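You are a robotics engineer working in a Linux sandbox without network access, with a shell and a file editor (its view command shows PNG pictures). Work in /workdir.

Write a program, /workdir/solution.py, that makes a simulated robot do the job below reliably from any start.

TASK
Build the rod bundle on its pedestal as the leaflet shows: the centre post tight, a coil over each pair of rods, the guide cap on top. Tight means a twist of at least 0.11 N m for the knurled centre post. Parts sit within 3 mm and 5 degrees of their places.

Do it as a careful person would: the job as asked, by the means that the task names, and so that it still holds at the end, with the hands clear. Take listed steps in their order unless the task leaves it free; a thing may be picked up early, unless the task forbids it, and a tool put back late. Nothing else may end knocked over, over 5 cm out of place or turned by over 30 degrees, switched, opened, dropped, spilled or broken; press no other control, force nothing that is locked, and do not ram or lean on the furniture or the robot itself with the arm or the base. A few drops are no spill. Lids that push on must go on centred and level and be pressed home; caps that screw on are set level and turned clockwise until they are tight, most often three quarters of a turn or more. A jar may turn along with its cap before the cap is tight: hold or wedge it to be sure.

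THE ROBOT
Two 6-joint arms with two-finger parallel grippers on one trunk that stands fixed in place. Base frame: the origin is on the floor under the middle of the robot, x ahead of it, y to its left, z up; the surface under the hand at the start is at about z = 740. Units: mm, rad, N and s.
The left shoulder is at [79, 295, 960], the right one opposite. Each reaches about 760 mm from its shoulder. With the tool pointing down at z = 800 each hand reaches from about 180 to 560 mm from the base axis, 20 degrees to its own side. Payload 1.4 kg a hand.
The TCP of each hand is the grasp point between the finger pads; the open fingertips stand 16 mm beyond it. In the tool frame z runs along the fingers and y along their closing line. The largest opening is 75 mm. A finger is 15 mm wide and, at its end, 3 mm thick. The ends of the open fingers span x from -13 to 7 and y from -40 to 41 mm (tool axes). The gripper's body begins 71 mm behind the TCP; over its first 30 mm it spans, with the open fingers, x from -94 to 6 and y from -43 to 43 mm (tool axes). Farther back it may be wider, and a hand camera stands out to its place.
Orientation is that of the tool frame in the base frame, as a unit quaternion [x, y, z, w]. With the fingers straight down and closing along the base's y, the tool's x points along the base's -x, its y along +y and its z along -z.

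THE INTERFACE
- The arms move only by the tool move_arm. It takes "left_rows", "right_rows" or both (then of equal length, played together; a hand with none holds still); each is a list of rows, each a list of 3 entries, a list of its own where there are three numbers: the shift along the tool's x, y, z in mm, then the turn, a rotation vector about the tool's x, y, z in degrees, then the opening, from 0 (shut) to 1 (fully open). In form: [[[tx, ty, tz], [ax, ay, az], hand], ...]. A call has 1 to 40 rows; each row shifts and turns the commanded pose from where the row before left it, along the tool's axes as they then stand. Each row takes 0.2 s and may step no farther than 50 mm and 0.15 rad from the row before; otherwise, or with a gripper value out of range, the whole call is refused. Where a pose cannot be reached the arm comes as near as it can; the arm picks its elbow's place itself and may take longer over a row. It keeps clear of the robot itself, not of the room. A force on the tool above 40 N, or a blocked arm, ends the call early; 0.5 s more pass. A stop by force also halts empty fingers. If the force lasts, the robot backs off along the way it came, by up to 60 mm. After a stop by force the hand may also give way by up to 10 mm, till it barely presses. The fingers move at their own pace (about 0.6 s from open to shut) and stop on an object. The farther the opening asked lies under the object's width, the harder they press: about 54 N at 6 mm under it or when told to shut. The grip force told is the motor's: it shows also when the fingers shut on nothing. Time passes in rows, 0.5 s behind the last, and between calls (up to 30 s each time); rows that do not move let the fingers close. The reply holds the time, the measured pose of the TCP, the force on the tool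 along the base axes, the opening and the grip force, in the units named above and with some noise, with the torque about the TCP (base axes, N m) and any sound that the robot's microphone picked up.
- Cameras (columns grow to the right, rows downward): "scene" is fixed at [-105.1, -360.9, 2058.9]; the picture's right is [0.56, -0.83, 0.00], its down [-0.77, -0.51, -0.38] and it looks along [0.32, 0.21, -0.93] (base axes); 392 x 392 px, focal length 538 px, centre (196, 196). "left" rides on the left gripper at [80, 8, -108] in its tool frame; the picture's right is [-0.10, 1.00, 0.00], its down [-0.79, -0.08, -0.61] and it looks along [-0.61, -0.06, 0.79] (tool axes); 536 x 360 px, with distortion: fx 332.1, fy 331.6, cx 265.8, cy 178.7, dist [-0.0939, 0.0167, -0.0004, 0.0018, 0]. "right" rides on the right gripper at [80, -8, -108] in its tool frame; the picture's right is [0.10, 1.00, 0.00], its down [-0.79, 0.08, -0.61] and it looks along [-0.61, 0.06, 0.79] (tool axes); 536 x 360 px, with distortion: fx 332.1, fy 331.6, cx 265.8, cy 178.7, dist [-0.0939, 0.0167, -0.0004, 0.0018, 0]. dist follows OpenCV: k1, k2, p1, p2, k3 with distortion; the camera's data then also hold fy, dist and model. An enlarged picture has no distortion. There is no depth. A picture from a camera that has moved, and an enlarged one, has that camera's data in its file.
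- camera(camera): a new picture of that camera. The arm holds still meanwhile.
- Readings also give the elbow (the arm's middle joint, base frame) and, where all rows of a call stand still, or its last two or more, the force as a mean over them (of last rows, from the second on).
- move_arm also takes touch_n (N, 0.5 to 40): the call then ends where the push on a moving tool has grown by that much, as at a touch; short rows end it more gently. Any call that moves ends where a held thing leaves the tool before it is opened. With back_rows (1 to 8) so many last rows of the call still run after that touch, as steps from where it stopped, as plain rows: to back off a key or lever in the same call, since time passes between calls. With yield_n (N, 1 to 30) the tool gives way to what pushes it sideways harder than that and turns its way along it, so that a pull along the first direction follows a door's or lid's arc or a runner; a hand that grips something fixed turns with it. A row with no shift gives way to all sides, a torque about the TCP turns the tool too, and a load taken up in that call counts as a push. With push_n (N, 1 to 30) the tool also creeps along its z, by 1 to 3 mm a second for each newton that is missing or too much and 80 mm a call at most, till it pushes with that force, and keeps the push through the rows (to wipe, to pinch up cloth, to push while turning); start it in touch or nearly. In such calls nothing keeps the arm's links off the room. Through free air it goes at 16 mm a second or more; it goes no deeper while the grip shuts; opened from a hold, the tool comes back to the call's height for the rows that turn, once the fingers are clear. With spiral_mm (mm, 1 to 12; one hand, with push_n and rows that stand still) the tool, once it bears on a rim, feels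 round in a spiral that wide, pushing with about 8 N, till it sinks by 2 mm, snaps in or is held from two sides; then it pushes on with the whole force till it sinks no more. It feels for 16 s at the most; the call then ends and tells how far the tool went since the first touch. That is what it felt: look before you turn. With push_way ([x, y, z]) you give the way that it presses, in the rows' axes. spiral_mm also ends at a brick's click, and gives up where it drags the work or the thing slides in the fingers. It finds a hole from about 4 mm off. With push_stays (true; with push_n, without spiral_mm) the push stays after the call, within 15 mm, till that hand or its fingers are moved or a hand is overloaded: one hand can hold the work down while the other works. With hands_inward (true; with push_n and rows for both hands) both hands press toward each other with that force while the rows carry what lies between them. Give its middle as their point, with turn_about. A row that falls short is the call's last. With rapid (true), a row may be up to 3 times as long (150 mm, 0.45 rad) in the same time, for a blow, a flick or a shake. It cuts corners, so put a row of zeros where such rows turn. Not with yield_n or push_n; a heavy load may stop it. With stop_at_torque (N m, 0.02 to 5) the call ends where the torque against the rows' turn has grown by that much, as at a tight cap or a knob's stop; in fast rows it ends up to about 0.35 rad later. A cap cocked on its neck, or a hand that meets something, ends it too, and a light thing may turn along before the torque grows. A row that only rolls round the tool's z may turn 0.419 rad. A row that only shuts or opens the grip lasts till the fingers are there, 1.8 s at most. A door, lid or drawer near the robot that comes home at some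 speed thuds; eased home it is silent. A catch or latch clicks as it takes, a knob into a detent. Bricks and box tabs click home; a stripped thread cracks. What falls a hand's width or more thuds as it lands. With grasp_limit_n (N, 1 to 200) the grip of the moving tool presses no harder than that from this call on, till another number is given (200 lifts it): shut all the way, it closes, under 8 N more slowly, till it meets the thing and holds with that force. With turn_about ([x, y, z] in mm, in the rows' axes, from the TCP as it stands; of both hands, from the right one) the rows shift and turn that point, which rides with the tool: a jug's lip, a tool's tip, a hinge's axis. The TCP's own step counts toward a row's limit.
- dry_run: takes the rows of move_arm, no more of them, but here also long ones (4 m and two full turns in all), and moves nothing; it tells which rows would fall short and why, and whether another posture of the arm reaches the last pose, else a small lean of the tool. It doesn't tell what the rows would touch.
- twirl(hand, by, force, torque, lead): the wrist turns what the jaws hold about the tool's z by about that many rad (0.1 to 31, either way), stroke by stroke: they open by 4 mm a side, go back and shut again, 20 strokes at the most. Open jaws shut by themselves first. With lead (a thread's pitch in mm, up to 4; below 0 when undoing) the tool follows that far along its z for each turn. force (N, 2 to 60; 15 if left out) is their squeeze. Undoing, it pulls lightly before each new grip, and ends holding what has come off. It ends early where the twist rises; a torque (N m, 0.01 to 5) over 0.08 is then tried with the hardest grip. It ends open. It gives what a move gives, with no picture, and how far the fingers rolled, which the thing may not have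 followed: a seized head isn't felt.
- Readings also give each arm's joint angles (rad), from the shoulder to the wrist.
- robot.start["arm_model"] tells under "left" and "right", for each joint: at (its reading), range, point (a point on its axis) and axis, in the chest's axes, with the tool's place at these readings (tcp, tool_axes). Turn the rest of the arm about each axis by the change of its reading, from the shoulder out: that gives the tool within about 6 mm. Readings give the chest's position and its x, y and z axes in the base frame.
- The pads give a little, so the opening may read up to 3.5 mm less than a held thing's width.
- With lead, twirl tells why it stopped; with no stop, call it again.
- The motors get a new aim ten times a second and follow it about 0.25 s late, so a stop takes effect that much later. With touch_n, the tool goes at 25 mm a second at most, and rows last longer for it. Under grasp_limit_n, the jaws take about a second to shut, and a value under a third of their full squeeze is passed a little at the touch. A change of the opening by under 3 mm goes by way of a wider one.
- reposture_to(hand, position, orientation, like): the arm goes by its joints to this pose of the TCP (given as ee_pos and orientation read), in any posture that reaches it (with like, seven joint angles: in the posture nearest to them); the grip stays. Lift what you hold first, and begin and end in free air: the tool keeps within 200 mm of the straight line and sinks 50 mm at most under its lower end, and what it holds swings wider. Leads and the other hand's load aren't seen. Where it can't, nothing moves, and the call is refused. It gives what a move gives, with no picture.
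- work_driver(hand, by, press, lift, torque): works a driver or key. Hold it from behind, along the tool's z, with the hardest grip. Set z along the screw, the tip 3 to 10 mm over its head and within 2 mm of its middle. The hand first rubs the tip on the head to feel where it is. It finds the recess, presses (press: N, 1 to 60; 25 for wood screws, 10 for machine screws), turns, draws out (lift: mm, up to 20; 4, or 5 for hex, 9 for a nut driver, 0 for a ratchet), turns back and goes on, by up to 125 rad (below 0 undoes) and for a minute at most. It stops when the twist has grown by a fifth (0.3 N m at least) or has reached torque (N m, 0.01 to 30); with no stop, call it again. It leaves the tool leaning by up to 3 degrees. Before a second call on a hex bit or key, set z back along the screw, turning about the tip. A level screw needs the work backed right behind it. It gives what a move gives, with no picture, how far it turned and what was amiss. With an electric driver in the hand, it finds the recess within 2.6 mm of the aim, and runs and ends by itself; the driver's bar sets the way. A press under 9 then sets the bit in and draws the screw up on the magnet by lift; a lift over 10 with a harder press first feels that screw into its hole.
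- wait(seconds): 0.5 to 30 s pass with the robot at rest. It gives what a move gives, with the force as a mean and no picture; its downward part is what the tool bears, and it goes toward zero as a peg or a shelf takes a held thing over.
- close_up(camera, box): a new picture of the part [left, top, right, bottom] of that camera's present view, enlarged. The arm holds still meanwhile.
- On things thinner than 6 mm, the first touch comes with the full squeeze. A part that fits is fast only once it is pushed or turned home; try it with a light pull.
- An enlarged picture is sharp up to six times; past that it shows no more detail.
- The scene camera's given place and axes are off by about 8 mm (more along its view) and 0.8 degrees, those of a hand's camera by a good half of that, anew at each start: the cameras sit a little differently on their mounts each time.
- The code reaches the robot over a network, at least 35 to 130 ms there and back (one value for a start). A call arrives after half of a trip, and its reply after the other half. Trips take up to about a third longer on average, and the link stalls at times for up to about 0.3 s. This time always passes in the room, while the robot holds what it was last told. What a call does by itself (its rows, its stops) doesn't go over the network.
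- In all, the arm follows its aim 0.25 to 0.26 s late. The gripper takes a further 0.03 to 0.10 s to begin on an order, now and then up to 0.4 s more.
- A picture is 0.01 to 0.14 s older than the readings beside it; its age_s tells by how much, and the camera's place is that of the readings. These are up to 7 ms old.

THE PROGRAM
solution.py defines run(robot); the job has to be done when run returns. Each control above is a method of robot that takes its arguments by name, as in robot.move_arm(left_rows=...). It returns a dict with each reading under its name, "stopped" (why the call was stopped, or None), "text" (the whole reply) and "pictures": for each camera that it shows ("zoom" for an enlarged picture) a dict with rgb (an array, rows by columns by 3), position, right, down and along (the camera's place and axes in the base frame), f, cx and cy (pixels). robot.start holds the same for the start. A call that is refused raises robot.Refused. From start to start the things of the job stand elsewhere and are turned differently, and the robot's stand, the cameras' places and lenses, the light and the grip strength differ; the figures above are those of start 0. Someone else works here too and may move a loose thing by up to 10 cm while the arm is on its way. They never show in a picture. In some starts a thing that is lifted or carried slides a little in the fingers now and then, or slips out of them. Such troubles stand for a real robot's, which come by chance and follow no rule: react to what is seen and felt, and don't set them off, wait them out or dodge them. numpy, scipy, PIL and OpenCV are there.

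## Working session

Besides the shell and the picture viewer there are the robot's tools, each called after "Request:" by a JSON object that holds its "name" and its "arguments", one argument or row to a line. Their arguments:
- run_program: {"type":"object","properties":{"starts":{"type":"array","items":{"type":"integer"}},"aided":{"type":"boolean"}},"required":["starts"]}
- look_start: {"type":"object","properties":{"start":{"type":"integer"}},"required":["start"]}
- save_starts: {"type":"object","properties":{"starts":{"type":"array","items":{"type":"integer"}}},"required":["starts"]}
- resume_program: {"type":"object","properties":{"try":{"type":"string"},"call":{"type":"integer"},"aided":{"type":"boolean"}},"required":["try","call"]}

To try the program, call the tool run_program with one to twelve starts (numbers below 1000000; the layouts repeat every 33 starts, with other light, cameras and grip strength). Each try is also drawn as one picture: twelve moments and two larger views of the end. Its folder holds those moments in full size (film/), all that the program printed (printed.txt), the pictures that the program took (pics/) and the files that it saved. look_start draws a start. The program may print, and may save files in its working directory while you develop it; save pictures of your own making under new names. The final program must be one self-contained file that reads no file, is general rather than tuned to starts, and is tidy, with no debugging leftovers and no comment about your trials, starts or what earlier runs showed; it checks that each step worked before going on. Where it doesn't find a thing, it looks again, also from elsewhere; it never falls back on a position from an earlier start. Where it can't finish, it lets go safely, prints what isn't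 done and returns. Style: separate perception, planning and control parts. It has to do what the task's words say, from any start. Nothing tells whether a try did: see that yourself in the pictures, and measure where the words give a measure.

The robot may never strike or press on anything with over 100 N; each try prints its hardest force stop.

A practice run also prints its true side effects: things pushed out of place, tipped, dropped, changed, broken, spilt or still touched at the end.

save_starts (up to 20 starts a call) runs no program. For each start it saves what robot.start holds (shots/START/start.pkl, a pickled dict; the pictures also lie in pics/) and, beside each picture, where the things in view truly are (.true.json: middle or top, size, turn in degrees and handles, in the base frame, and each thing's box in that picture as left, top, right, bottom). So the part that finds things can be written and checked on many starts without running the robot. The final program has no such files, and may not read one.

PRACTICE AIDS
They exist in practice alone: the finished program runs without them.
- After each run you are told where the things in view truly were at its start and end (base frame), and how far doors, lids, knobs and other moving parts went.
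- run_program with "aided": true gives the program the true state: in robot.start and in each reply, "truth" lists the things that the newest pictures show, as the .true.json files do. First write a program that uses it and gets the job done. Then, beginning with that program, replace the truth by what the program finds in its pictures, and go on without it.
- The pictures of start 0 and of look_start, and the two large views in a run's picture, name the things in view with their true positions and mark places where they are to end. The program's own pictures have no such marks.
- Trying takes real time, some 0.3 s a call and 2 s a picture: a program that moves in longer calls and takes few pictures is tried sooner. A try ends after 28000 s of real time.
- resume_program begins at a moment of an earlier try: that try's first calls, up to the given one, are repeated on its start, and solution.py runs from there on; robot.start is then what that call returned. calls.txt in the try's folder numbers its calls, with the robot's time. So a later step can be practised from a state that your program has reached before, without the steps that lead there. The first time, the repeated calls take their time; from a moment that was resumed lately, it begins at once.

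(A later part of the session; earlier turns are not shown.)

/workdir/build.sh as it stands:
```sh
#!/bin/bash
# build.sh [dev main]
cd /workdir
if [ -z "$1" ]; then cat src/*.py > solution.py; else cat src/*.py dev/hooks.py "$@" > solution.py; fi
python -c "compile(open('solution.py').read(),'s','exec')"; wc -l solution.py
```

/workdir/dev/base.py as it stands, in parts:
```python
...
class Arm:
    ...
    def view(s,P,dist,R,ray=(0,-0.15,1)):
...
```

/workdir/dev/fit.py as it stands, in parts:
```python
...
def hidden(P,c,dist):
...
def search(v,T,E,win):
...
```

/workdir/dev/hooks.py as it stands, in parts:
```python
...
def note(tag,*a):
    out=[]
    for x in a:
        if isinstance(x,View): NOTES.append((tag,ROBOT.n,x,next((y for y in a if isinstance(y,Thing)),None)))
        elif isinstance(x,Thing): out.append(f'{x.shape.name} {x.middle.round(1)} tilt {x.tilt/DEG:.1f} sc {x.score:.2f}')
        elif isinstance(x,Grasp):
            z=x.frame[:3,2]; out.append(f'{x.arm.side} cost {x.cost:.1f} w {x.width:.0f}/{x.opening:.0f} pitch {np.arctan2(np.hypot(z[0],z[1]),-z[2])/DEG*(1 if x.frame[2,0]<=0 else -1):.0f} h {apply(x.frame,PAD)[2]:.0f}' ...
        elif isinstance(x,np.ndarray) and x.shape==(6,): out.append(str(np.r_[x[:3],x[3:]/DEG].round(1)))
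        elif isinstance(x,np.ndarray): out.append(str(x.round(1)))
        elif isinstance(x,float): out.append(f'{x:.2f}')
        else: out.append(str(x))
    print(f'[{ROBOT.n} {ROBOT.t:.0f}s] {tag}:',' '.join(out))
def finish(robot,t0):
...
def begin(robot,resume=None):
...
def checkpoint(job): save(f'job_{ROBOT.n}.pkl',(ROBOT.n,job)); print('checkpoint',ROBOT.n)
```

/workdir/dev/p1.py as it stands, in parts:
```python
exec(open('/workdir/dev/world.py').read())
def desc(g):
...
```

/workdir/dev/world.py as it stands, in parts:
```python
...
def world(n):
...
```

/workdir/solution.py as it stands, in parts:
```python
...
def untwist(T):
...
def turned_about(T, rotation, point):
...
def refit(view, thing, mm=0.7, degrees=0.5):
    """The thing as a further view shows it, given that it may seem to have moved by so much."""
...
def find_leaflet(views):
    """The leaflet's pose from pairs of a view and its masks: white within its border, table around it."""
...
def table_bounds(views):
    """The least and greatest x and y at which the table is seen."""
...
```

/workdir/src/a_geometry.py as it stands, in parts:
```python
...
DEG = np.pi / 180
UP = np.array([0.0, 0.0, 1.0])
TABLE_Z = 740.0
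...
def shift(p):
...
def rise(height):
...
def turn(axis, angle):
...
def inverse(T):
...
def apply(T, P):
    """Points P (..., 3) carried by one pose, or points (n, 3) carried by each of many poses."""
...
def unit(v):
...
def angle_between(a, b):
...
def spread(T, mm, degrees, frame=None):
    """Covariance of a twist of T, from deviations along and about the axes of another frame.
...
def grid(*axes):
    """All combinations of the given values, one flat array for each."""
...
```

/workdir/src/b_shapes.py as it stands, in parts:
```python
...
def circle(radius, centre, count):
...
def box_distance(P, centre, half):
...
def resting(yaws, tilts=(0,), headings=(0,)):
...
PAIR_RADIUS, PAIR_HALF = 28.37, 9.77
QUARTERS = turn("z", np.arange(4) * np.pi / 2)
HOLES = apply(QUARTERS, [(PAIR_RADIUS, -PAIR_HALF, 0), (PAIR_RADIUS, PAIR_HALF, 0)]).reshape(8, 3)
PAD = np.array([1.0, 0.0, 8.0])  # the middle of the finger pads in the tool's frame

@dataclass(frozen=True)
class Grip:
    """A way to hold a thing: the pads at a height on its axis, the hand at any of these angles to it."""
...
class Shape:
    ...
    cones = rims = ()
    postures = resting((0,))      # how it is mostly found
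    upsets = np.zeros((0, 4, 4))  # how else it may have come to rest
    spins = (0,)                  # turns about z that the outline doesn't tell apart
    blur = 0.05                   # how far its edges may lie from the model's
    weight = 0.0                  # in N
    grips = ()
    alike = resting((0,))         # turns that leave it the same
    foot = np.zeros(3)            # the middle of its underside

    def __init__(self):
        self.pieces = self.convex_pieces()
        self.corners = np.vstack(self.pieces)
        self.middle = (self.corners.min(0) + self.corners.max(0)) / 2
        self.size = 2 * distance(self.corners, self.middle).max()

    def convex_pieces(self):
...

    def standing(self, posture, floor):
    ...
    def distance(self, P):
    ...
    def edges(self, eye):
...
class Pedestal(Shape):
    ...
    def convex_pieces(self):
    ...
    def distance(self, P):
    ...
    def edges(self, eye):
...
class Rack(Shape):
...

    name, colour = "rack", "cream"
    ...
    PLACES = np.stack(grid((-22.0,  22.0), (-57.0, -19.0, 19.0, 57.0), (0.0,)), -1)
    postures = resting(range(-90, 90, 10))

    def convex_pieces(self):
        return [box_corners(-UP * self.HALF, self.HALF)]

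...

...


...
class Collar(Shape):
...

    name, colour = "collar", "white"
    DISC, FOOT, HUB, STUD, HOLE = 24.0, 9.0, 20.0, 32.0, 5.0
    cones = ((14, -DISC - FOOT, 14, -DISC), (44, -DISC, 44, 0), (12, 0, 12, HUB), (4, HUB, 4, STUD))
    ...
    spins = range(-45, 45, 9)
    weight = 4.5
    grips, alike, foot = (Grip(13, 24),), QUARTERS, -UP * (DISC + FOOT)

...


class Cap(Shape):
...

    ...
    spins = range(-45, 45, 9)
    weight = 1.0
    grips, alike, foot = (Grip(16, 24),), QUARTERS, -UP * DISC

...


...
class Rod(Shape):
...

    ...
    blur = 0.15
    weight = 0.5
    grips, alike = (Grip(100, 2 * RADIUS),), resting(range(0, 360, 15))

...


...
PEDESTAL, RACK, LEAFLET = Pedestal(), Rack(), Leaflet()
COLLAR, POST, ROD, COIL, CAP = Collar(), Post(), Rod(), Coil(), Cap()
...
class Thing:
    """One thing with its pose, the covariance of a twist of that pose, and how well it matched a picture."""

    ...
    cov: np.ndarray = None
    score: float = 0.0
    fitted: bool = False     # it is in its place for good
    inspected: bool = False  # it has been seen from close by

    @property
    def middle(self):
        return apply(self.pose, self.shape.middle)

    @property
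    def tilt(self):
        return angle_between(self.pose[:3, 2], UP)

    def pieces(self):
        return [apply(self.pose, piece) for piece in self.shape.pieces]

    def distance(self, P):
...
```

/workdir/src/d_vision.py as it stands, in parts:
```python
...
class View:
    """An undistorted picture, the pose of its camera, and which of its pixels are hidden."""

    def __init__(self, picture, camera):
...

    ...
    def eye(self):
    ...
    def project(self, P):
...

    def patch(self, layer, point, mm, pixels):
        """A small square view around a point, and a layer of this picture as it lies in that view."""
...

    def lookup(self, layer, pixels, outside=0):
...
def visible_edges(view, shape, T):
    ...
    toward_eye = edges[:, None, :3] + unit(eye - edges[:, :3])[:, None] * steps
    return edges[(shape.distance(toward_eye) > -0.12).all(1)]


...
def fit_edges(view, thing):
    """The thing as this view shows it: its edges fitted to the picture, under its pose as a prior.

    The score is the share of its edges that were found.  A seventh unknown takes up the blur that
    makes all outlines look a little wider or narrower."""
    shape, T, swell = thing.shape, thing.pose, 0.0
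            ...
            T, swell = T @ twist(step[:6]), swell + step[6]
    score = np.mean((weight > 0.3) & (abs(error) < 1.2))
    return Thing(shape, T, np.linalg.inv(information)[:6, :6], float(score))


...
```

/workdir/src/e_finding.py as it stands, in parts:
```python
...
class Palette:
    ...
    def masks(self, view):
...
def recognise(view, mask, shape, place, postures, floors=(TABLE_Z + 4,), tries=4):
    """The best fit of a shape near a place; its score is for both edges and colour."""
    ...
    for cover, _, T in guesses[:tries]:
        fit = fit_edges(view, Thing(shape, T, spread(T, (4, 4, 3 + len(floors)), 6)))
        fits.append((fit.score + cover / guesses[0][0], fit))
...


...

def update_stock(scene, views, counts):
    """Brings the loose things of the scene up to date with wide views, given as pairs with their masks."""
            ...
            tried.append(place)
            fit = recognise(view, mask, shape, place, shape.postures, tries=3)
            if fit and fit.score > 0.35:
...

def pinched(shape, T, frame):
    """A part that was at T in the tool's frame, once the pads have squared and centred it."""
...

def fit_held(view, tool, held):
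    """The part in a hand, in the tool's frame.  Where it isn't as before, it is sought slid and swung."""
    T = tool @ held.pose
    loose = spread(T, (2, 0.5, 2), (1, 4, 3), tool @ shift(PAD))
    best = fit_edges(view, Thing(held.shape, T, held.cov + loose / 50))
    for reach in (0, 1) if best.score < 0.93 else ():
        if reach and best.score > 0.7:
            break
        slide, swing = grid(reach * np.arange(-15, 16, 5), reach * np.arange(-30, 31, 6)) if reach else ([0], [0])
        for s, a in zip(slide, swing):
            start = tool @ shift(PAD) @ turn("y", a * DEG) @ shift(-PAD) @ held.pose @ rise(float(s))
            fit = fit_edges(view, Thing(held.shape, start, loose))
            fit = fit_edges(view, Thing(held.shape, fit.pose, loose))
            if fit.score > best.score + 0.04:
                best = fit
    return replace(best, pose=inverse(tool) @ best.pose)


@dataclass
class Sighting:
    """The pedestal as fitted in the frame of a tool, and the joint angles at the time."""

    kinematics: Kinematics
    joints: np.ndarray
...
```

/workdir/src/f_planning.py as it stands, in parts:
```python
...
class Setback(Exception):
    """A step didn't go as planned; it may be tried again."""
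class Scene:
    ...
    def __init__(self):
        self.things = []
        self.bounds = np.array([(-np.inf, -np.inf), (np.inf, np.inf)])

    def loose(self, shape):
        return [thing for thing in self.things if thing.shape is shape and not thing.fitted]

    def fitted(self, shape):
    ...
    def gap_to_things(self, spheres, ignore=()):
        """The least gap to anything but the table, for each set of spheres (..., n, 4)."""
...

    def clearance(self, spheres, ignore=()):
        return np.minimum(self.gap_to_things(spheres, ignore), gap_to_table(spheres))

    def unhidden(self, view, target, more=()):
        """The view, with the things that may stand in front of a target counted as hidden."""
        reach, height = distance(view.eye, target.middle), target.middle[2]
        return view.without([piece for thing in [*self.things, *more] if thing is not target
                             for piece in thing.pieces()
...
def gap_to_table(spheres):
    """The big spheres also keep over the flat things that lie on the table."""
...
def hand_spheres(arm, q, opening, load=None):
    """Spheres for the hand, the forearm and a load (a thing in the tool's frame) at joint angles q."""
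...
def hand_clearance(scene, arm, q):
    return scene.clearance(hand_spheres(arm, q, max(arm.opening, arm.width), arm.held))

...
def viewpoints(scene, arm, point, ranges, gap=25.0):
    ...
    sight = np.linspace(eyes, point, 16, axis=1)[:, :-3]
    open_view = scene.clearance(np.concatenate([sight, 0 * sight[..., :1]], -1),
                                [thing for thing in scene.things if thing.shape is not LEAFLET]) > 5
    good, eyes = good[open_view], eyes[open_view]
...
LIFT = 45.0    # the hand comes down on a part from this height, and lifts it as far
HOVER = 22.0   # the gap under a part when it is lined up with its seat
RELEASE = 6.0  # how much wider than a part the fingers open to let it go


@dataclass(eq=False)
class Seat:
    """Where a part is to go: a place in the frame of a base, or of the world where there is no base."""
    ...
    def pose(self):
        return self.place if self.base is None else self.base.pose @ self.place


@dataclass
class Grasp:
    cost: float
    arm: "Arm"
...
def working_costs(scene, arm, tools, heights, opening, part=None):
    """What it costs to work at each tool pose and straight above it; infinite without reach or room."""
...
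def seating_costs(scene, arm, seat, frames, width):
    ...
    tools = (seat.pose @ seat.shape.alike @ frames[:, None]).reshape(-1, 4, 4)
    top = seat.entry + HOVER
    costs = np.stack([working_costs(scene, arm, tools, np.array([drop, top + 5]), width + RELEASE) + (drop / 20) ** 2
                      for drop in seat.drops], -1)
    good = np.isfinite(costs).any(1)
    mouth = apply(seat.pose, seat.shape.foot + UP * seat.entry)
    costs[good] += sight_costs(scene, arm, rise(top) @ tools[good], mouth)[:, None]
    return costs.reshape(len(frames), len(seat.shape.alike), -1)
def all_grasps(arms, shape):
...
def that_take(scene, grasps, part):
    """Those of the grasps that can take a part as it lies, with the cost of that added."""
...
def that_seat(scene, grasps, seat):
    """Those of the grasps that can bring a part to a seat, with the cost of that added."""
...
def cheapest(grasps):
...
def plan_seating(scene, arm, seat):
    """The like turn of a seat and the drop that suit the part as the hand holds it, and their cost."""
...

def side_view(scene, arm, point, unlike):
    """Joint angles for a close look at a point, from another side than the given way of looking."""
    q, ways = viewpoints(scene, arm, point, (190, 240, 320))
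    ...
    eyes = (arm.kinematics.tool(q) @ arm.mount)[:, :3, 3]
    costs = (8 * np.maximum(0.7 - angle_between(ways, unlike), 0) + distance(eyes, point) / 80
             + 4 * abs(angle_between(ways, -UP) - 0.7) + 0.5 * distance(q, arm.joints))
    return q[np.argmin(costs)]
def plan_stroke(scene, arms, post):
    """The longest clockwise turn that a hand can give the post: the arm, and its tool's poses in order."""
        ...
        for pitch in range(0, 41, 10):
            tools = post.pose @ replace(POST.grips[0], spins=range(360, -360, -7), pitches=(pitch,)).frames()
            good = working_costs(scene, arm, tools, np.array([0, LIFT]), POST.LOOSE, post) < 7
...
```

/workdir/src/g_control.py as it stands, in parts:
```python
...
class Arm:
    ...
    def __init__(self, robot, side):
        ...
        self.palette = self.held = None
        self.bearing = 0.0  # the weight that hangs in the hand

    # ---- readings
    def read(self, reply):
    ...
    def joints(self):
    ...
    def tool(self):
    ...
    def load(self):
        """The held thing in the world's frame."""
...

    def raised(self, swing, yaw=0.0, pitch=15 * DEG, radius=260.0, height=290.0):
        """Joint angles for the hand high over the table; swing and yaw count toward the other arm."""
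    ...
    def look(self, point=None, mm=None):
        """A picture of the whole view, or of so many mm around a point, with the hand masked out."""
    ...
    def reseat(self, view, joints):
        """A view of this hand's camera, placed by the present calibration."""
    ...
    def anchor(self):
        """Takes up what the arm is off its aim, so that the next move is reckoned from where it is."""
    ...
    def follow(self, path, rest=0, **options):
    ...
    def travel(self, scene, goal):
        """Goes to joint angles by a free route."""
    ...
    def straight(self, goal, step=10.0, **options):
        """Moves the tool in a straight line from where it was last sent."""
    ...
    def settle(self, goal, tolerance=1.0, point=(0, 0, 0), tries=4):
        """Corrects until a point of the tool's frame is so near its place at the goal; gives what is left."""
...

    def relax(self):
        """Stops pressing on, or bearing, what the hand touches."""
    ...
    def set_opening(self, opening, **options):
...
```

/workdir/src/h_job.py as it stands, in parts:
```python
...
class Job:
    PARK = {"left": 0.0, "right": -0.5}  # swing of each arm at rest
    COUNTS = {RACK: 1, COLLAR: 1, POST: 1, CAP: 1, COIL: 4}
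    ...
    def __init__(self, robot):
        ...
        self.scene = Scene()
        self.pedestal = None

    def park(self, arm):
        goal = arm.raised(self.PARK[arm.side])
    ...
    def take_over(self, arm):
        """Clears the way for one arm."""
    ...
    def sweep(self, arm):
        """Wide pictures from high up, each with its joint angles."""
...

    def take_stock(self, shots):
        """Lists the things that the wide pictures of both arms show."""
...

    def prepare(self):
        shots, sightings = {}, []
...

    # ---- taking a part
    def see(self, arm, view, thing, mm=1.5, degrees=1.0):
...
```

```bash
cd /workdir; python - <<'EOF'
def sub(p,*pairs):
    s=open(p).read()
    for a,b in pairs:
        assert s.count(a)==1,(p,a,s.count(a))
        s=s.replace(a,b)
    open(p,'w').write(s)
sub('src/b_shapes.py',
('''    foot = np.zeros(3)            # the middle of its underside
''','''    foot = np.zeros(3)            # the middle of its underside
    wobble = 6.0                  # by how many degrees it may be off a posture
    play = (0.3, 0.3)             # how far it may be off its seat, in mm and degrees along each axis
'''),
("    postures = resting(range(-90, 90, 10))\n","    postures = resting(range(-90, 90, 10))\n    wobble = (0.5, 0.5, 6)\n"),
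("    weight = 4.5\n","    weight, play = 4.5, ((0.4, 0.4, 0.3), (0.2, 0.2, 2))\n"),
("    weight = 1.0\n    grips, alike, foot = (Grip(16","    weight, play = 1.0, ((1, 1, 0.5), (1, 1, 2))\n    grips, alike, foot = (Grip(16"),
("    weight = 0.5\n    grips, alike = (Grip(100","    weight, play = 0.5, (0.4, (1.2, 1.2, 0.1))\n    grips, alike = (Grip(100"),
("    weight = 0.5\n    alike, foot","    weight, play = 0.5, ((1.5, 1.5, 0.5), (0.7, 0.7, 5))\n    alike, foot"),
('''    """One thing with its pose, the covariance of a twist of that pose, and how well it matched a picture."""''','''    """One thing with its pose, the covariance of a twist of that pose, and how well it matched a picture."""'''),
('''    score: float = 0.0
''','''    score: float = 0.0       # the share of its edges that were found
    found: int = 0           # their number
'''),
('''    def pieces(self):
        return [apply(self.pose, piece) for piece in self.shape.pieces]
''','''    @property
    def top(self):
        return apply(self.pose, UP * self.shape.corners[:, 2].max())

    def pieces(self):
        return [apply(self.pose, piece) for piece in self.shape.pieces]
'''))
sub('src/d_vision.py',
('''    """An undistorted picture, the pose of its camera, and which of its pixels are hidden."""
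''','''    """An undistorted picture, the pose of its camera, which pixels are hidden, and what may hide more."""

    blockers = ()
'''),
('''    def patch(self''','''    def among(self, things):
        """The same view, with these things hiding whatever lies behind or within them."""
        other = copy(self)
        other.blockers = things
        return other

    def patch(self'''),
('''    return edges[(shape.distance(toward_eye) > -0.12).all(1)]
''','''    edges = edges[(shape.distance(toward_eye) > -0.12).all(1)]
    steps = np.arange(2, 150, 4.0)
    P = apply(T, edges[:, :3])
    toward_eye, free = P[:, None] + unit(view.eye - P)[:, None] * steps[:, None], np.ones(len(P), bool)
    for thing in view.blockers if len(P) else ():
        if distance(toward_eye[::4, ::2], thing.middle).min() < thing.shape.size / 2 + 10:
            free &= (thing.distance(toward_eye) > np.minimum(0.1 * steps - 0.7, 1.5)).all(1)
    return edges[free]
'''),
('''    The score is the share of its edges that were found.  A seventh unknown takes up the blur that
    makes all outlines look a little wider or narrower."""''','''    A seventh unknown takes up the blur that makes all outlines look a little wider or narrower."""'''),
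('''    score = np.mean((weight > 0.3) & (abs(error) < 1.2))
    return Thing(shape, T, np.linalg.inv(information)[:6, :6], float(score))''','''    met = (weight > 0.3) & (abs(error) < 1.2)
    return Thing(shape, T, np.linalg.inv(information)[:6, :6], float(met.mean()), int(met.sum()))'''))
sub('src/e_finding.py',
("spread(T, (4, 4, 3 + len(floors)), 6)","spread(T, (4, 4, 3 + len(floors)), shape.wobble)"),
('''def update_stock(scene, views, counts):''','''def bare_spots(views):
    """Places on the table, each with the radius within which nothing but table was seen."""
    x, y = np.arange(150, 700, 10), np.arange(-600, 600, 10)
    cells = np.stack(grid(x, y, [TABLE_Z]), -1)
    bare = np.any([view.lookup(masks["table"], view.project(cells)) for view, masks in views], axis=0)
    room = cv2.distanceTransform(np.pad(np.uint8(bare).reshape(len(x), -1), 1), cv2.DIST_L2, 5)[1:-1, 1:-1]
    return np.c_[cells, 10 * room.ravel()][bare]


def update_stock(scene, views, counts, upset=False):'''),
("fit = recognise(view, mask, shape, place, shape.postures, tries=3)","fit = recognise(view, mask, shape, place, shape.all_postures if upset else shape.postures, tries=3)"),
)
s=open('src/e_finding.py').read()
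a=s.index('def fit_held'); b=s.index('@dataclass\nclass Sighting')
s=s[:a]+'''def fit_held(view, tool, held):
    """The part in a hand, in the tool's frame.  Where it isn't as before, it is sought slid and swung."""
    def merit(fit):
        return fit.found * (1.7 - 0.7 / max(fit.score, 0.1))

    T = tool @ held.pose
    loose = spread(T, (2, 0.5, 2), (1, 4, 3), tool @ shift(PAD))
    best = fit_edges(view, Thing(held.shape, T, held.cov + loose / 50))
    for reach in (0, 1) if best.score < 0.93 else ():
        if reach and best.score > 0.7:
            break
        slide, swing = grid(np.arange(-15, 16, 5), np.arange(-30, 31, 6)) if reach else ([0], [0])
        fits = []
        for s, a in zip(slide, swing):
            start = tool @ shift(PAD) @ turn("y", a * DEG) @ shift(-PAD) @ held.pose @ rise(float(s))
            fits.append(fit_edges(view, Thing(held.shape, start, loose)))
        fit = fit_edges(view, Thing(held.shape, max(fits, key=merit).pose, loose))
        if merit(fit) > merit(best) + (15 if reach else 6):
            best = fit
    return replace(best, pose=inverse(tool) @ best.pose)


'''+s[b:]
s=s.replace('''def pinched(''','''def racked_rods(rack):
    poses = [shift(apply(rack.pose, place - UP * RACK.DEPTH)) for place in RACK.PLACES]
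    return [Thing(ROD, T, spread(T, 0.7, (1.5, 1.5, 0.1))) for T in poses]


def pinched(''')
open('src/e_finding.py','w').write(s)
sub('src/b_shapes.py',("        self.pieces = self.convex_pieces()\n","        self.all_postures = np.vstack([self.postures, self.upsets])\n        self.pieces = self.convex_pieces()\n"))
sub('src/f_planning.py',
("        self.bounds = np.array([(-np.inf, -np.inf), (np.inf, np.inf)])\n","        self.bounds = np.array([(-np.inf, -np.inf), (np.inf, np.inf)])\n        self.spots = np.zeros((0, 4))\n"),
('''    def clearance(self, spheres, ignore=()):
        return np.minimum(self.gap_to_things(spheres, ignore), gap_to_table(spheres))

    def unhidden(self, view, target, more=()):''','''    def unhidden(self, view, target):'''),
("for thing in [*self.things, *more] if","for thing in self.things if"),
('''    return scene.clearance(hand_spheres(arm, q, max(arm.opening, arm.width), arm.held))''','''    """The room that a hand has on its way.  It keeps well over the table, where things may have been moved."""
    spheres = hand_spheres(arm, q, max(arm.opening, arm.width), arm.held)
    return np.minimum(scene.gap_to_things(spheres), 0.3 * gap_to_table(spheres))'''),
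('''    open_view = scene.clearance(np.concatenate([sight, 0 * sight[..., :1]], -1),
                                [thing''','''    open_view = scene.gap_to_things(np.concatenate([sight, 0 * sight[..., :1]], -1),
                                    [thing'''),
('''        return self.place if self.base is None else self.base.pose @ self.place
''','''        return self.place if self.base is None else self.base.pose @ self.place

    def clear_height(self, drop):
        """How far above its place at the seat the hand goes when it has let go."""
        return max(self.entry + HOVER + 3, drop + LIFT)
'''),
('''    top = seat.entry + HOVER
    costs = np.stack([working_costs(scene, arm, tools, np.array([drop, top + 5]), width + RELEASE) + (drop / 20) ** 2
                      for drop in seat.drops], -1)''','''    costs = np.stack([working_costs(scene, arm, tools, np.array([drop, seat.clear_height(drop)]), width + RELEASE)
                      + (drop / 20) ** 2 for drop in seat.drops], -1)'''),
("rise(top) @ tools[good]","rise(seat.entry + HOVER) @ tools[good]"),
('''def side_view(scene, arm, point, unlike):
    """Joint angles for a close look at a point, from another side than the given way of looking."""''','''def resting_seats(scene, shape, near):
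    """Where a part may be set down upright, to be taken anew."""
    if shape is ROD:
        return [Seat(ROD, rack, shift(place - UP * RACK.DEPTH), RACK.DEPTH) for rack in scene.loose(RACK)
                for place in RACK.PLACES
                if all(distance(rod.pose[:3, 3], apply(rack.pose, place)) > 25 for rod in scene.loose(ROD))]
    spots = scene.spots[scene.spots[:, 3] > shape.size / 2 + 12, :3]
    spots = spots[scene.gap_to_things(np.c_[spots, 0 * spots[:, 0] + shape.size / 2][:, None]) > 20]
    chosen = []
    for spot in spots[np.argsort(distance(spots, near))]:
        if len(chosen) < 14 and all(distance(spot, other) > 55 for other in chosen):
            chosen.append(spot)
    yaws = range(0, 180, 30) if shape is COIL else (0,)
    return [Seat(shape, None, shift(spot - shape.foot) @ turned) for spot in chosen for turned in resting(yaws)]


def plan_delivery(scene, grasps, onward, seat):
    """The best of the grasps for a seat, and the seat to go to with it: that one or a resting place.

    Onward are all the grasps that could bring a part to the seat."""
    best = cheapest(that_seat(scene, grasps, seat)), seat
    least = cheapest(onward).cost
    if best[0].cost > cheapest(grasps).cost + least + RELAY + 5:
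        onward = [grasp for grasp in onward if grasp.cost < least + 4]
        rests = [(cheapest(that_take(scene, onward, Thing(seat.shape, rest.pose))).cost + RELAY, rest)
                 for rest in resting_seats(scene, seat.shape, seat.pose[:3, 3] * (0.8, 0.5, 1))]
        for cost, rest in sorted(rests, key=lambda entry: entry[0]):
            if cost + cheapest(grasps).cost + 2 < best[0].cost:
                first = cheapest(that_seat(scene, grasps, rest))
                if first.cost + cost < best[0].cost:
                    best = replace(first, cost=first.cost + cost), rest
    return best


def side_view(scene, arm, point, unlike=(), slant=0.7):
    """Joint angles for a close look at a point, from other sides than the given ways of looking."""'''),
('''    costs = (8 * np.maximum(0.7 - angle_between(ways, unlike), 0) + distance(eyes, point) / 80
             + 4 * abs(angle_between(ways, -UP) - 0.7) + 0.5 * distance(q, arm.joints))''','''    costs = (sum(8 * np.maximum(0.7 - angle_between(ways, way), 0) for way in unlike) + distance(eyes, point) / 80
             + 4 * abs(angle_between(ways, -UP) - slant) + 0.5 * distance(q, arm.joints))'''),
("RELEASE = 6.0  # how much wider than a part the fingers open to let it go\n","RELEASE = 6.0  # how much wider than a part the fingers open to let it go\nRELAY = 3.0    # the cost of setting a part down on its way\n"),
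)
EOF
cat > dev/p2.py <<'EOF'
exec(open('/workdir/dev/world.py').read())
def desc(g):
    z=g.frame[:3,2]; return f'{g.arm.side[0]}w{g.width:.0f}p{np.arctan2(np.hypot(z[0],z[1]),-z[2])/DEG*(1 if g.frame[2,0]<=0 else -1):.0f}'
def spots(job):
    x,y=np.arange(190,700,10),np.arange(-600,560,10); cells=np.stack(grid(x,y,[TABLE_Z]),-1); P=job.pedestal.pose[:3,3]; rack=job.scene.loose(RACK)[0]
    room=np.minimum(np.minimum(box_distance(apply(inverse(rack.pose),cells),np.array([-30,0,0]),np.array([85,100,99])),box_distance(cells,P+(0,-195,0),np.array([75,85,99]))),cells[:,0]-170)
    room=np.minimum(room,distance(cells[:,:2],P[:2])-82)
    return np.c_[cells,room]
for n in map(int,sys.argv[1:]) if sys.argv[1:] else range(33):
    job=world(n); sc=job.scene; sc.spots=spots(job)
    C=Thing(COLLAR,job.pedestal.pose@rise(34.),fitted=True)
    seats=[Seat(COLLAR,job.pedestal,rise(34.),9),Seat(POST,C,rise(25.),7)]
    seats+=[Seat(ROD,C,shift(h-UP*20),20,(0,8)) for h in sorted(HOLES,key=lambda h:-distance(apply(C.pose,h),job.arms[0].kinematics.base))]
    seats+=[Seat(COIL,C,QUARTERS[k]@shift((PAIR_RADIUS,0,17)),100,tuple(range(0,81,8))) for k in (0,3,1,2)]+[Seat(CAP,C,rise(92.),16)]
    line=f'{n} {job.pedestal.pose[:2,3]}:'; T0=time.time()
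    for seat in seats:
        shape=seat.shape; t=time.time()
        if not sc.loose(shape): line+=f' [no {shape.name}]'
        else:
          onward=that_seat(sc,all_grasps(job.arms,shape),seat)
          for leg in range(3):
            opts=[]
            for part in sorted(sc.loose(shape),key=lambda p:distance(p.middle,seat.pose[:3,3]*(0,1,1)))[:2 if shape is ROD else 4]:
                d=cheapest(that_take(sc,onward,part)); opts.append((d,seat,part))
            g,to,part=min(opts,key=lambda o:o[0].cost)
            if g.cost>cheapest(onward).cost+RELAY+8:
                for _,_,p in list(opts):
                    opts.append((*plan_delivery(sc,that_take(sc,all_grasps(job.arms,shape),p),onward,seat),p))
                    if opts[-1][0].cost<g.cost: break
                g,to,part=min(opts,key=lambda o:o[0].cost)
            if g.arm is None: line+=f' **{shape.name} NONE**'; break
            sc.things.remove(part); g.arm.held=Thing(shape,inverse(g.frame)); g.arm.width=g.width; a,d,c=plan_seating(sc,g.arm,to); g.arm.held=None
            line+=f' {shape.name[:3]}:{desc(replace(g,frame=a@g.frame))}'+(f'd{d}' if d else '')+f'={g.cost:.0f}'
            if to is seat: break
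            line+=f'>{to.pose[:2,3].astype(int)}'; sc.things.append(Thing(shape,to.pose))
        sc.things.append(Thing(shape,seat.pose@(rise(-5.) if shape is POST else np.eye(4)),fitted=True))
    print(line,f'{time.time()-T0:.0f}s',flush=True)
EOF
(timeout 550 python dev/p2.py 0 3 9 18 25 > /tmp/a.txt &  timeout 550 python dev/p2.py 17 21 29 30 16 > /tmp/b.txt; wait); cat /tmp/a.txt /tmp/b.txt
```

```text
0 [380. -60.]: col:rw24p-10=2 pos:rw10p-30=6 rod:rw7p-20=4 rod:rw7p-30d8=5 rod:lw7p-30=4 rod:lw7p-30=6 rod:lw7p-20=3 rod:lw7p-20=4 rod:lw7p-10=4 rod:lw7p20d8=6 coi:rw20p20d56=14 coi:lw20p30d48=14 coi:lw20p20d56=14 coi:rw20p20d56=14 cap:rw24p10=3 20s
3 [380.  40.]: col:rw24p0=2 pos:lw22p-20=3 rod:lw7p-20=3 rod:lw7p-20=3 rod:lw7p-20=4 rod:lw7p-20=5 rod:lw7p-20=3 rod:lw7p-20=3 rod:lw7p-20d8=5 rod:lw7p0d8=5 coi:lw39p10d40=10 coi:lw39p10d40=10 coi:lw39p70d24=10 coi:rw20p-10=15>[ 260 -220] coi:lw39p50d24=10 cap:rw24p20=3 24s
9 [480. -10.]: col:rw24p-10=3 pos:rw22p20=3 rod:lw7p30d8=8 rod:lw7p30d8=8 rod:lw7p40=8 rod:lw7p30d8=8 rod:lw7p-30=6 rod:lw7p-30=5 rod:lw7p-20d8=5 rod:lw7p20d8=7 coi:rw20p40d64=17 coi:lw20p30d48=16 coi:lw39p70d24=10 coi:lw39p50d24=12 cap:rw24p30=4 13s
18 [414. -18.]: col:rw24p0=2 pos:lw22p-10=3 rod:lw7p-20=4 rod:lw7p-30=5 rod:lw7p-20=4 rod:lw7p-30=5 rod:lw7p-20=4 rod:lw7p-20=4 rod:lw7p-20d8=5 rod:lw7p20d8=6 coi:lw20p30d48=14 coi:lw39p40=19>[280 210] coi:rw39p50d24=10 coi:lw39p70d24=10 **coil NONE** cap:rw24p20=3 31s
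25 [530. -60.]: col:rw24p-20=3 pos:rw22p20=3 rod:rw7p40=8 rod:rw7p50=9 rod:lw7p50=10 rod:lw7p50=9 rod:lw7p40=8 rod:lw7p40=8 rod:lw7p40=8 rod:lw7p40d8=8 coi:rw39p40d72=19 coi:rw20p30d48=14 coi:lw20p40d64=17 coi:rw39p40d48=12 cap:rw24p30=4 8s
17 [ 430. -110.]: col:rw24p-10=3 pos:rw22p-30=5 rod:rw7p-20=5 rod:rw7p-30=7 rod:rw7p-30d8=5 rod:lw7p-30=7 rod:lw7p-30=5 rod:rw7p-30=5 rod:lw7p-30d8=6 rod:lw7p30d8=8 coi:rw39p10d40=11 coi:rw39p0d24=7 coi:lw39p50d24=10 coi:lw39p50d24=10 cap:rw24p20=3 16s
21 [480. -60.]: col:rw24p-10=2 pos:rw10p60=11 rod:rw7p40=8 rod:rw7p40=8 rod:lw7p40=9 rod:lw7p40=8 rod:lw7p30d8=7 rod:lw7p-30d8=6 rod:lw7p-30d8=7 rod:lw7p30d8=8 coi:rw20p40d64=17 coi:lw20p10=11>[ 300 -130] coi:rw39p-20d24=5 coi:lw39p40d48=13 coi:lw39p40d48=13 cap:rw24p20=3 17s
29 [380. -10.]: col:rw24p-20=2 pos:rw22p0=3 rod:lw7p-20=4 rod:lw7p-30=4 rod:lw7p-20=4 rod:lw7p-30=5 rod:lw7p-20=3 rod:lw7p-20=3 rod:lw7p-20d8=5 rod:lw7p10d8=6 coi:lw39p20d56=14 coi:lw20p30d48=14 coi:lw39p50d24=10 coi:rw39p-10=15>[ 260 -240] coi:lw39p50d24=10 cap:rw24p20=3 24s
30 [ 480. -160.]: col:rw24p0=2 pos:rw22p10=2 rod:rw7p-20=4 rod:rw7p30d8=8 rod:rw7p-30d8=7 rod:rw7p30d8=10 rod:rw7p40=8 rod:rw7p40=8 rod:lw7p40=9 rod:rw7p40d8=8 coi:rw39p20d56=13 coi:rw39p-20d24=6 coi:rw20p40d64=16 coi:lw20p30=19>[350  90] coi:rw39p40d48=12 cap:rw24p20=3 17s
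16 [480.  40.]: col:rw24p-20=3 pos:rw22p30=3 rod:lw7p-20d8=6 rod:lw7p-20=4 rod:lw7p-30=5 rod:lw7p-20=5 rod:lw7p-20=5 rod:lw7p-20=4 rod:lw7p-30d8=6 rod:lw7p20d8=7 coi:lw39p30d64=17 coi:rw39p40d48=13 coi:lw39p-10d24=9 coi:lw39p40d48=12 cap:rw24p30=4 12s
```

```bash
cd /workdir; python - <<'EOF'
exec(open('dev/sub.py').read()) if False else None
open('dev/sub.py','w').write('''def sub(p,*pairs):
    s=open(p).read()
    for a,b in pairs:
        assert s.count(a)==1,(p,a,s.count(a))
        s=s.replace(a,b)
    open(p,'w').write(s)
def between(p,a,b,new):
    s=open(p).read(); i=s.index(a); j=s.index(b,i) if b else len(s)
    open(p,'w').write(s[:i]+new+s[j:])
''')
exec(open('dev/sub.py').read())
sub('src/f_planning.py',('''def side_view(''','''def plan_fetch(scene, arms, parts, seat):
    """Which of the parts to take for a seat, and how."""
    grasps = all_grasps(arms, seat.shape)
    onward = that_seat(scene, grasps, seat)
    options = [(cheapest(that_take(scene, onward, part)), part) for part in parts]
    for part in parts:
        if min(grasp.cost for grasp, _ in options) > cheapest(onward).cost + RELAY + 8:
            options.append((plan_delivery(scene, that_take(scene, grasps, part), onward, seat)[0], part))
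    grasp, part = min(options, key=lambda option: option[0].cost)
    if grasp.arm is None:
        raise Setback(f"no {seat.shape.name} can be taken")
    return grasp, part


def side_view('''))
sub('src/g_control.py',('''    def raised(self''','''    @property
    def holds(self):
        """Whether the fingers still have what they took."""
        return self.held is not None and self.width > 0.6 * self.gripped

    def raised(self'''),
("        self.bearing = 0.0  # the weight that hangs in the hand\n","        self.gripped = 0.0  # the opening at which the held thing was taken\n        self.bearing = 0.0  # the weight that hangs in the hand\n"),
('''    def relax(self):''','''    def feel(self, radius, force):
        """Presses down and feels round in a spiral until the held thing sinks in."""
        self.follow([], rest=3, push_n=force, spiral_mm=radius, push_way=(-self.tool[2, :3]).tolist(), may_stop=True)
        self.anchor()

    def relax(self):'''))
between('src/h_job.py','    def take_stock','    def prepare','''    def wide_views(self, shots):
        views = [(arm, arm.reseat(view, joints)) for arm in shots for view, joints in shots[arm]]
        return [(view, arm.palette.masks(view)) for arm, view in views]

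    def take_stock(self, shots):
        """Lists the things that the wide pictures of both arms show."""
        views = self.wide_views(shots)
        self.scene.bounds, self.scene.spots = table_bounds(views), bare_spots(views)
        self.scene.things = [self.pedestal, find_leaflet(views)]
        update_stock(self.scene, views, self.COUNTS)
        for rack in self.scene.loose(RACK):
            self.scene.things += racked_rods(rack)

''')
between('src/h_job.py','    # ---- taking a part',None,'''    def search(self, shape, near):
        """Looks over the table anew, until all loose parts of a kind are known."""
        for arm in sorted(self.arms, key=lambda arm: distance(arm.kinematics.base, near)):
            counts = {kind: count - len(self.scene.fitted(kind)) for kind, count in self.COUNTS.items()}
            update_stock(self.scene, self.wide_views({arm: self.sweep(arm)}), counts, upset=True)
            if len(self.scene.loose(shape)) >= counts[shape]:
                return

    # ---- close looks
    def among(self, view, target=None):
        """A view with all that may hide a thing in it."""
        loads = [arm.load for arm in self.arms if arm.held is not None and arm.held is not target]
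        return view.among([thing for thing in self.scene.things + loads if thing is not target])

    def see(self, view, thing, mm=1.5, degrees=1.0):
        """A known thing as a view shows it."""
        seen = refit(self.among(view, thing), thing, mm, degrees)
        note("see", self.among(view, thing), seen, untwist(inverse(thing.pose) @ seen.pose))
        return seen

    def aligned(self, view):
        """A view with its camera put right by the pedestal and the collar, as far as it shows them."""
        view = copy(view)
        for base in [self.pedestal] + self.scene.fitted(COLLAR):
            seen = self.see(view, base, 1.5, 0.4)
            if seen.score > 0.6 and seen.found > 40:
                view.camera = base.pose @ inverse(seen.pose) @ view.camera
        return view

    def inspect(self, arm, part, unlike):
        """Finds out from close by how a part lies."""
        racks = [rack for rack in self.scene.loose(RACK) if part.shape is ROD and rack.distance(part.pose[:3, 3]) < 0]
        subject = racks[0] if racks else part
        shape = subject.shape
        arm.travel(self.scene, side_view(self.scene, arm, subject.middle, [unlike]))
        view = self.scene.unhidden(arm.look(subject.middle, 60 + shape.size), subject)
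        seen = recognise(view, arm.palette.masks(view)[shape.colour], shape, subject.middle, shape.postures,
                         (TABLE_Z + (8 if racks else 4),))
        note("inspect", view, seen)
        if seen is None or seen.score < 0.5:
            self.scene.things.remove(subject)
            raise Setback(f"the {shape.name} isn't where it was")
        subject.pose, subject.cov, subject.score, subject.inspected = seen.pose, seen.cov, seen.score, True
        for rod in self.scene.loose(ROD) if racks else ():
            racked = min(racked_rods(subject), key=lambda other: distance(other.middle, rod.middle))
            rod.pose, rod.cov, rod.inspected = racked.pose, racked.cov, True

    def check_hold(self, arm, view):
        """Measures how the part sits in the hand."""
        if not arm.holds:
            raise Setback(f"the {arm.held.shape.name} slipped out of the fingers")
        before = arm.held
        arm.held = fit_held(self.among(view, arm.held), arm.tool, arm.held)
        note("held", self.among(view, arm.held), arm.load, untwist(shift(-PAD) @ arm.held.pose @ inverse(before.pose) @ shift(PAD)))

    def confirm(self, view, seat):
        """Whether an aligned view shows a part in its seat; its pose is brought up to date."""
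        part = seat.part
        seen = fit_edges(self.among(view, part), Thing(part.shape, seat.pose, spread(seat.pose, *part.shape.play, seat.pose)))
        note("confirm", self.among(view, part), seen, untwist(inverse(seat.pose) @ seen.pose))
        off = distance(seen.middle, apply(seat.pose, part.shape.middle)), np.linalg.norm(untwist(inverse(seat.pose) @ seen.pose)[3:])
        if seen.score < 0.6 or seen.found < 20 or off[0] > 3.5 or off[1] > 5 * DEG:
            return False
        part.pose, part.cov = seen.pose, spread(seen.pose, 0.3, 0.3)
        return True

    def review(self, arm, seats, slant=0.7):
        """Looks from several sides until each part is seen in its seat; gives the seats where it isn't."""
        middle, ways = np.mean([seat.part.middle for seat in seats], axis=0), []
        while seats and len(ways) < 3:
            arm.travel(self.scene, side_view(self.scene, arm, middle, ways, slant))
            view = self.aligned(arm.look(middle, 170))
            ways.append(middle - view.eye)
            seats = [seat for seat in seats if not self.confirm(view, seat)]
        return seats

    # ---- taking a part
    def choose(self, seat):
        """The loose part that is best taken for a seat, seen from close by, and the way to take it."""
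        shape, target = seat.shape, seat.pose[:3, 3]
        if len(self.scene.loose(shape)) + len(self.scene.fitted(shape)) < self.COUNTS.get(shape, len(HOLES)):
            self.search(shape, self.last_place)
        parts = sorted(self.scene.loose(shape), key=lambda part: distance(part.middle, target * (0, 1, 1)))
        if not parts:
            raise Setback(f"no {shape.name} is to be seen")
        grasp, part = plan_fetch(self.scene, self.arms, parts[:2 if shape is ROD else 4], seat)
        self.last_place = part.middle
        if not part.inspected:
            self.take_over(grasp.arm)
            eye = (rise(LIFT) @ part.pose @ grasp.frame @ grasp.arm.mount)[:3, 3]
            self.inspect(grasp.arm, part, part.middle - eye)
            grasp, part = plan_fetch(self.scene, self.arms, [part], seat)
        return grasp, part

    def take(self, grasp, part):
        arm, shape = grasp.arm, part.shape
        self.take_over(arm)
        note("grasp", grasp, part)
        arm.opening = grasp.opening
        arm.travel(self.scene, arm.kinematics.joints(rise(LIFT) @ part.pose @ grasp.frame))
        seen = self.see(arm.look(part.middle, 30 + shape.size), part)
        if seen.score < 0.5 or distance(seen.middle, part.middle) > 8:
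            self.scene.things.remove(part)
            raise Setback(f"the {shape.name} isn't where it was")
        part.pose, part.cov, part.inspected = seen.pose, seen.cov, False
        goal = part.pose @ grasp.frame
        arm.anchor()
        arm.straight(rise(20.0) @ goal)
        arm.straight(goal, 6.0)
        miss = arm.settle(goal, 1.0, PAD, 2)
        arm.set_opening(0, grasp_limit_n=200)
        note("closed", miss, arm.width, untwist(inverse(goal) @ arm.tool))
        if abs(arm.width + 1 - grasp.width) > 3:
            arm.set_opening(grasp.opening)
            raise Setback(f"the fingers missed the {shape.name}")
        self.scene.things.remove(part)
        arm.held, arm.gripped = pinched(shape, inverse(arm.tool) @ part.pose, grasp.frame), arm.width
        arm.relax()
        arm.bearing = shape.weight
        arm.straight(rise(LIFT) @ arm.tool)
        self.check_hold(arm, arm.look(arm.load.middle, 30 + shape.size))

    # ---- fitting a part
    def line_up(self, arm, seat):
        """The seat's pose as the hand's camera sees it, and how far its mouth lies aside."""
        mouth = apply(seat.pose, seat.shape.foot + UP * seat.entry)
        points = np.vstack([*arm.load.pieces(), circle(40, mouth, 12), circle(40, mouth - 30 * UP, 12)])
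        view = arm.look((points.min(0) + points.max(0)) / 2, 0.75 * distance(points.min(0), points.max(0)))
        self.check_hold(arm, view)
        if seat.rods:
            pairs = [(rod, self.see(view, rod, 1.5, 0.5)) for rod in seat.rods]
            shifts = [seen.top - rod.top for rod, seen in pairs if seen.score > 0.5 and seen.found > 15]
            lean = np.mean([rod.top - rod.pose[:3, 3] for rod in seat.rods], axis=0) * (1, 1, 0)
            return shift(np.mean(shifts or [np.zeros(3)], axis=0)) @ seat.pose, lean
        seen = seat.base and self.see(view, seat.base, 1.5, 0.5)
        return seen.pose @ seat.place if seen and seen.score > 0.5 else seat.pose, np.zeros(3)

    def lower(self, arm, seat, target, aside, drop):
        """Lowers the held part from its hover into the seat; tells whether it got there."""
        goal, foot = target @ inverse(arm.held.pose), apply(arm.held.pose, seat.shape.foot)

        def height():
            off = apply(arm.tool, foot) - apply(goal, foot)
            note("off", off, arm.force)
            return off[2]

        height()
        arm.anchor()
        arm.straight(shift(aside) @ rise(seat.entry + 9.0) @ goal, 5.0)
        height()
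        arm.anchor()
        depth = min(seat.entry - drop + 5.0, 13.0)
        arm.straight(shift(aside) @ rise(seat.entry - depth) @ goal, 4.0)
        if seat.base is None:
            return True
        blocked = seat.entry - min(seat.entry / 2, 6)
        if height() > blocked:
            arm.feel(5, 8)
            note("feel", ROBOT.log[-1][2]["text"].split("\\n")[-1][-250:])
            if height() > blocked:
                return False
        for level in np.linspace(seat.entry - depth, drop or -5.0, int((seat.entry - drop) / 35) + 2)[1:]:
            arm.straight(rise(level) @ goal, 7.0)
            if height() > max(level, 0) + 7:
                return False
        return True

    def place(self, arm, seat):
        """Puts the held part into a seat and lets it go."""
        for attempt in range(4):
            alike, drop, cost = plan_seating(self.scene, arm, seat)
            if not np.isfinite(cost):
                raise Setback(f"the {seat.shape.name} can't be fitted as it is held")
            hover = rise(seat.entry + HOVER) @ seat.pose @ alike @ inverse(arm.held.pose)
            note("place", seat.shape.name, seat.pose[:3, 3], drop, cost)
            if attempt:
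                arm.anchor()
                arm.straight(rise(hover[2, 3] - arm.tool[2, 3]) @ arm.tool)
                arm.straight(hover)
            else:
                arm.travel(self.scene, arm.kinematics.joints(hover))
            before = arm.load
            target, aside = self.line_up(arm, seat)
            if distance(arm.load.middle, before.middle) > 4 or angle_between(arm.load.pose[:3, 2], before.pose[:3, 2]) > 4 * DEG:
                continue
            if self.lower(arm, seat, target @ alike, aside, drop):
                break
        else:
            raise Setback(f"the {seat.shape.name} doesn't go in")
        arm.relax()
        arm.held = None
        arm.set_opening(arm.width + 1 + RELEASE)
        arm.anchor()
        seat.part = Thing(seat.shape, seat.pose, spread(seat.pose, 1.0, 1.0))
        self.scene.things.append(seat.part)
        arm.straight(rise(seat.clear_height(drop) - drop) @ arm.tool)

    def deliver(self, seat):
        """Brings a part to a seat, if need be by way of a resting place."""
        for _ in range(4):
            if not any(arm.held for arm in self.arms):
                self.take(*self.choose(seat))
            arm = next(arm for arm in self.arms if arm.held)
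            hold = [Grasp(0.0, arm, inverse(arm.held.pose), arm.width, arm.width)]
            onward = that_seat(self.scene, all_grasps(self.arms, seat.shape), seat)
            _, goal = plan_delivery(self.scene, hold, onward, seat)
            self.place(arm, goal)
            if goal is seat:
                seat.part.fitted = True
                return arm
        raise Setback(f"the {seat.shape.name} can't be brought to its place")

    def verify(self, arm, seat):
        """Makes sure that a part that was just let go sits in its seat."""
        if not self.confirm(self.aligned(arm.look(seat.part.middle, 190)), seat) and self.review(arm, [seat]):
            self.scene.things.remove(seat.part)
            self.last_place, seat.part = seat.part.middle, None
            raise Setback(f"the {seat.shape.name} isn't in its place")

    def fit(self, seat):
        self.verify(self.deliver(seat), seat)
        return seat.part

    # ---- tightening the post
    def tighten(self, arm, post):
        """Turns the post by small steps with the hardest grip; tells whether the twist rose to TIGHT."""
        arm.set_opening(0, grasp_limit_n=200)
        arm.relax()
        twists = [0.0]
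        while len(twists) < 14 and np.mean(twists[-2:]) < self.TIGHT:
            turned = turned_about(arm.kinematics.tool(arm.wanted), turn("z", -3 * DEG), post.middle)
            arm.follow([arm.kinematics.joints(turned)], rest=2, may_stop=True)
            twists.append(arm.moment[2])
        note("tighten", np.array(twists) * 100)
        arm.relax()
        arm.set_opening(POST.LOOSE)
        return np.mean(twists[-2:]) >= self.TIGHT

    def screw_down(self, seat):
        post = seat.part
        arm, tools = plan_stroke(self.scene, self.arms, post)
        note("stroke", arm.side, len(tools))
        self.take_over(arm)
        arm.opening = POST.LOOSE
        arm.travel(self.scene, arm.kinematics.joints(rise(LIFT) @ tools[0]))
        arm.anchor()
        arm.straight(tools[0])
        turns, tight, stroke = 0.0, False, tools
        while turns < 7 and not tight:
            arm.settle(stroke[0], 2.0, PAD, 2)
            arm.set_opening(0, grasp_limit_n=20)
            if abs(arm.width + 1 - POST.grips[0].width) > 3:
                arm.set_opening(POST.LOOSE)
                raise Setback("the fingers missed the post")
            reply = arm.follow(arm.kinematics.joints(rise(-3.0) @ stroke[2::2]), rest=2, rapid=True, stop_at_torque=0.08,
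                               may_stop=True)
            reached = int(np.argmin(angle_between(tools[:, :3, 1], arm.tool[:3, 1])))
            turns += max(reached, 10) * STROKE_STEP / 360
            note("turn", turns, reply["stopped"] is not None, arm.width, arm.moment * 100)
            stroke = rise(-min(turns * POST.LEAD, POST.THREAD)) @ tools
            arm.relax()
            arm.set_opening(POST.LOOSE)
            arm.anchor()
            arm.follow(arm.kinematics.joints(stroke[:reached + 1:2][::-1]), rapid=True)
            if reply["stopped"] or turns > POST.THREAD / POST.LEAD + 0.3:
                arm.settle(stroke[0], 1.5, PAD, 2)
                tight = self.tighten(arm, post)
        arm.anchor()
        arm.straight(rise(LIFT) @ arm.tool)
        if not tight:
            raise Setback("the post doesn't get tight")
        return arm

    # ---- the whole job
    def mount_collar(self):
        self.collar_seat = Seat(COLLAR, self.pedestal, rise(PEDESTAL.SOCKET_HEIGHT + COLLAR.DISC), COLLAR.FOOT)
        self.collar = self.fit(self.collar_seat)

    def mount_post(self):
        seat = Seat(POST, self.collar, rise(COLLAR.HUB + POST.THREAD), COLLAR.STUD - COLLAR.HUB - POST.THREAD)
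        self.fit(seat)
        arm = self.screw_down(seat)
        seat.place = rise(COLLAR.HUB)
        seat.part.pose = seat.pose
        self.collar.fitted = False
        self.confirm(self.aligned(arm.look(self.collar.middle, 190)), self.collar_seat)
        self.collar.fitted = True
        self.verify(arm, seat)

    def rod_seats(self):
        base = min((arm.kinematics.base for arm in self.arms), key=lambda base: distance(base, self.scene.loose(RACK)[0].middle))
        seats = [Seat(ROD, self.collar, shift(hole - UP * COLLAR.DEPTH), COLLAR.DEPTH, (0, 8)) for hole in HOLES]
        return sorted(seats, key=lambda seat: -distance(seat.pose[:3, 3], base))

    def coil_seats(self):
        seats = [Seat(COIL, self.collar, Q @ shift((PAIR_RADIUS, 0, COIL.HALF)), ROD.LENGTH - COLLAR.DEPTH, range(0, 81, 8))
                 for Q in QUARTERS]
        for seat in seats:
            seat.rods = sorted(self.scene.fitted(ROD), key=lambda rod: distance(rod.middle, seat.pose[:3, 3]))[:2]
        return sorted(seats, key=lambda seat: seat.pose[:3, 3] @ (-1, 0.3, 0))

    def cap_seat(self):
        top = COLLAR.HUB + POST.LENGTH
        return Seat(CAP, self.collar, rise(top + CAP.DISC), ROD.LENGTH - COLLAR.DEPTH - top, rods=self.scene.fitted(ROD))
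''')
sub('src/h_job.py',('''    PARK = {"left": 0.0,''','''    TIGHT = 0.25  # N m; well over the twist asked, as the reading includes the wrist's friction
    PARK = {"left": -0.25,'''),("        self.pedestal = None\n","        self.pedestal = None\n        self.last_place = np.array([400.0, 0.0, TABLE_Z])\n"))
sub('src/b_shapes.py',("DISC, FOOT, HUB, STUD, HOLE = 24.0, 9.0, 20.0, 32.0, 5.0","DISC, FOOT, HUB, STUD, HOLE, DEPTH = 24.0, 9.0, 20.0, 32.0, 5.0, 20.0"))
sub('src/f_planning.py',("spins=range(360, -360, -7)","spins=range(360, -360, -STROKE_STEP)"),("RELAY = 3.0 ","STROKE_STEP = 7  # degrees between the poses of a stroke\nRELAY = 3.0 "))
sub('dev/hooks.py',("sc {x.score:.2f}')","sc {x.score:.2f}/{x.found}')"))
EOF
cat > dev/m2.py <<'EOF'
def run(robot):
    t0=time.time(); robot,job=begin(robot)
    try:
        job.prepare(); checkpoint(job)
        for t in job.scene.things:
            if t.shape is not ROD: note('stock',t)
        job.mount_collar(); checkpoint(job)
        job.mount_post(); checkpoint(job)
        job.rods=job.rod_seats()
        for seat in job.rods: job.fit(seat); checkpoint(job)
        job.coils=job.coil_seats()
        for seat in job.coils: job.fit(seat); checkpoint(job)
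        job.fit(job.cap_seat()); checkpoint(job)
    except Exception: traceback.print_exc(file=sys.stdout)
    finish(robot,t0)
EOF
./build.sh dev/m2.py; python -m pyflakes solution.py 2>&1 | head; grep -n "mask\b.*shape.colour\|def masks" src/*.py
```

```text
2031 solution.py
python3.13: No module named pyflakes
src/e_finding.py:20:    def masks(self, view):
src/e_finding.py:148:            mask = masks[shape.colour] & (view.hidden == 0)
```

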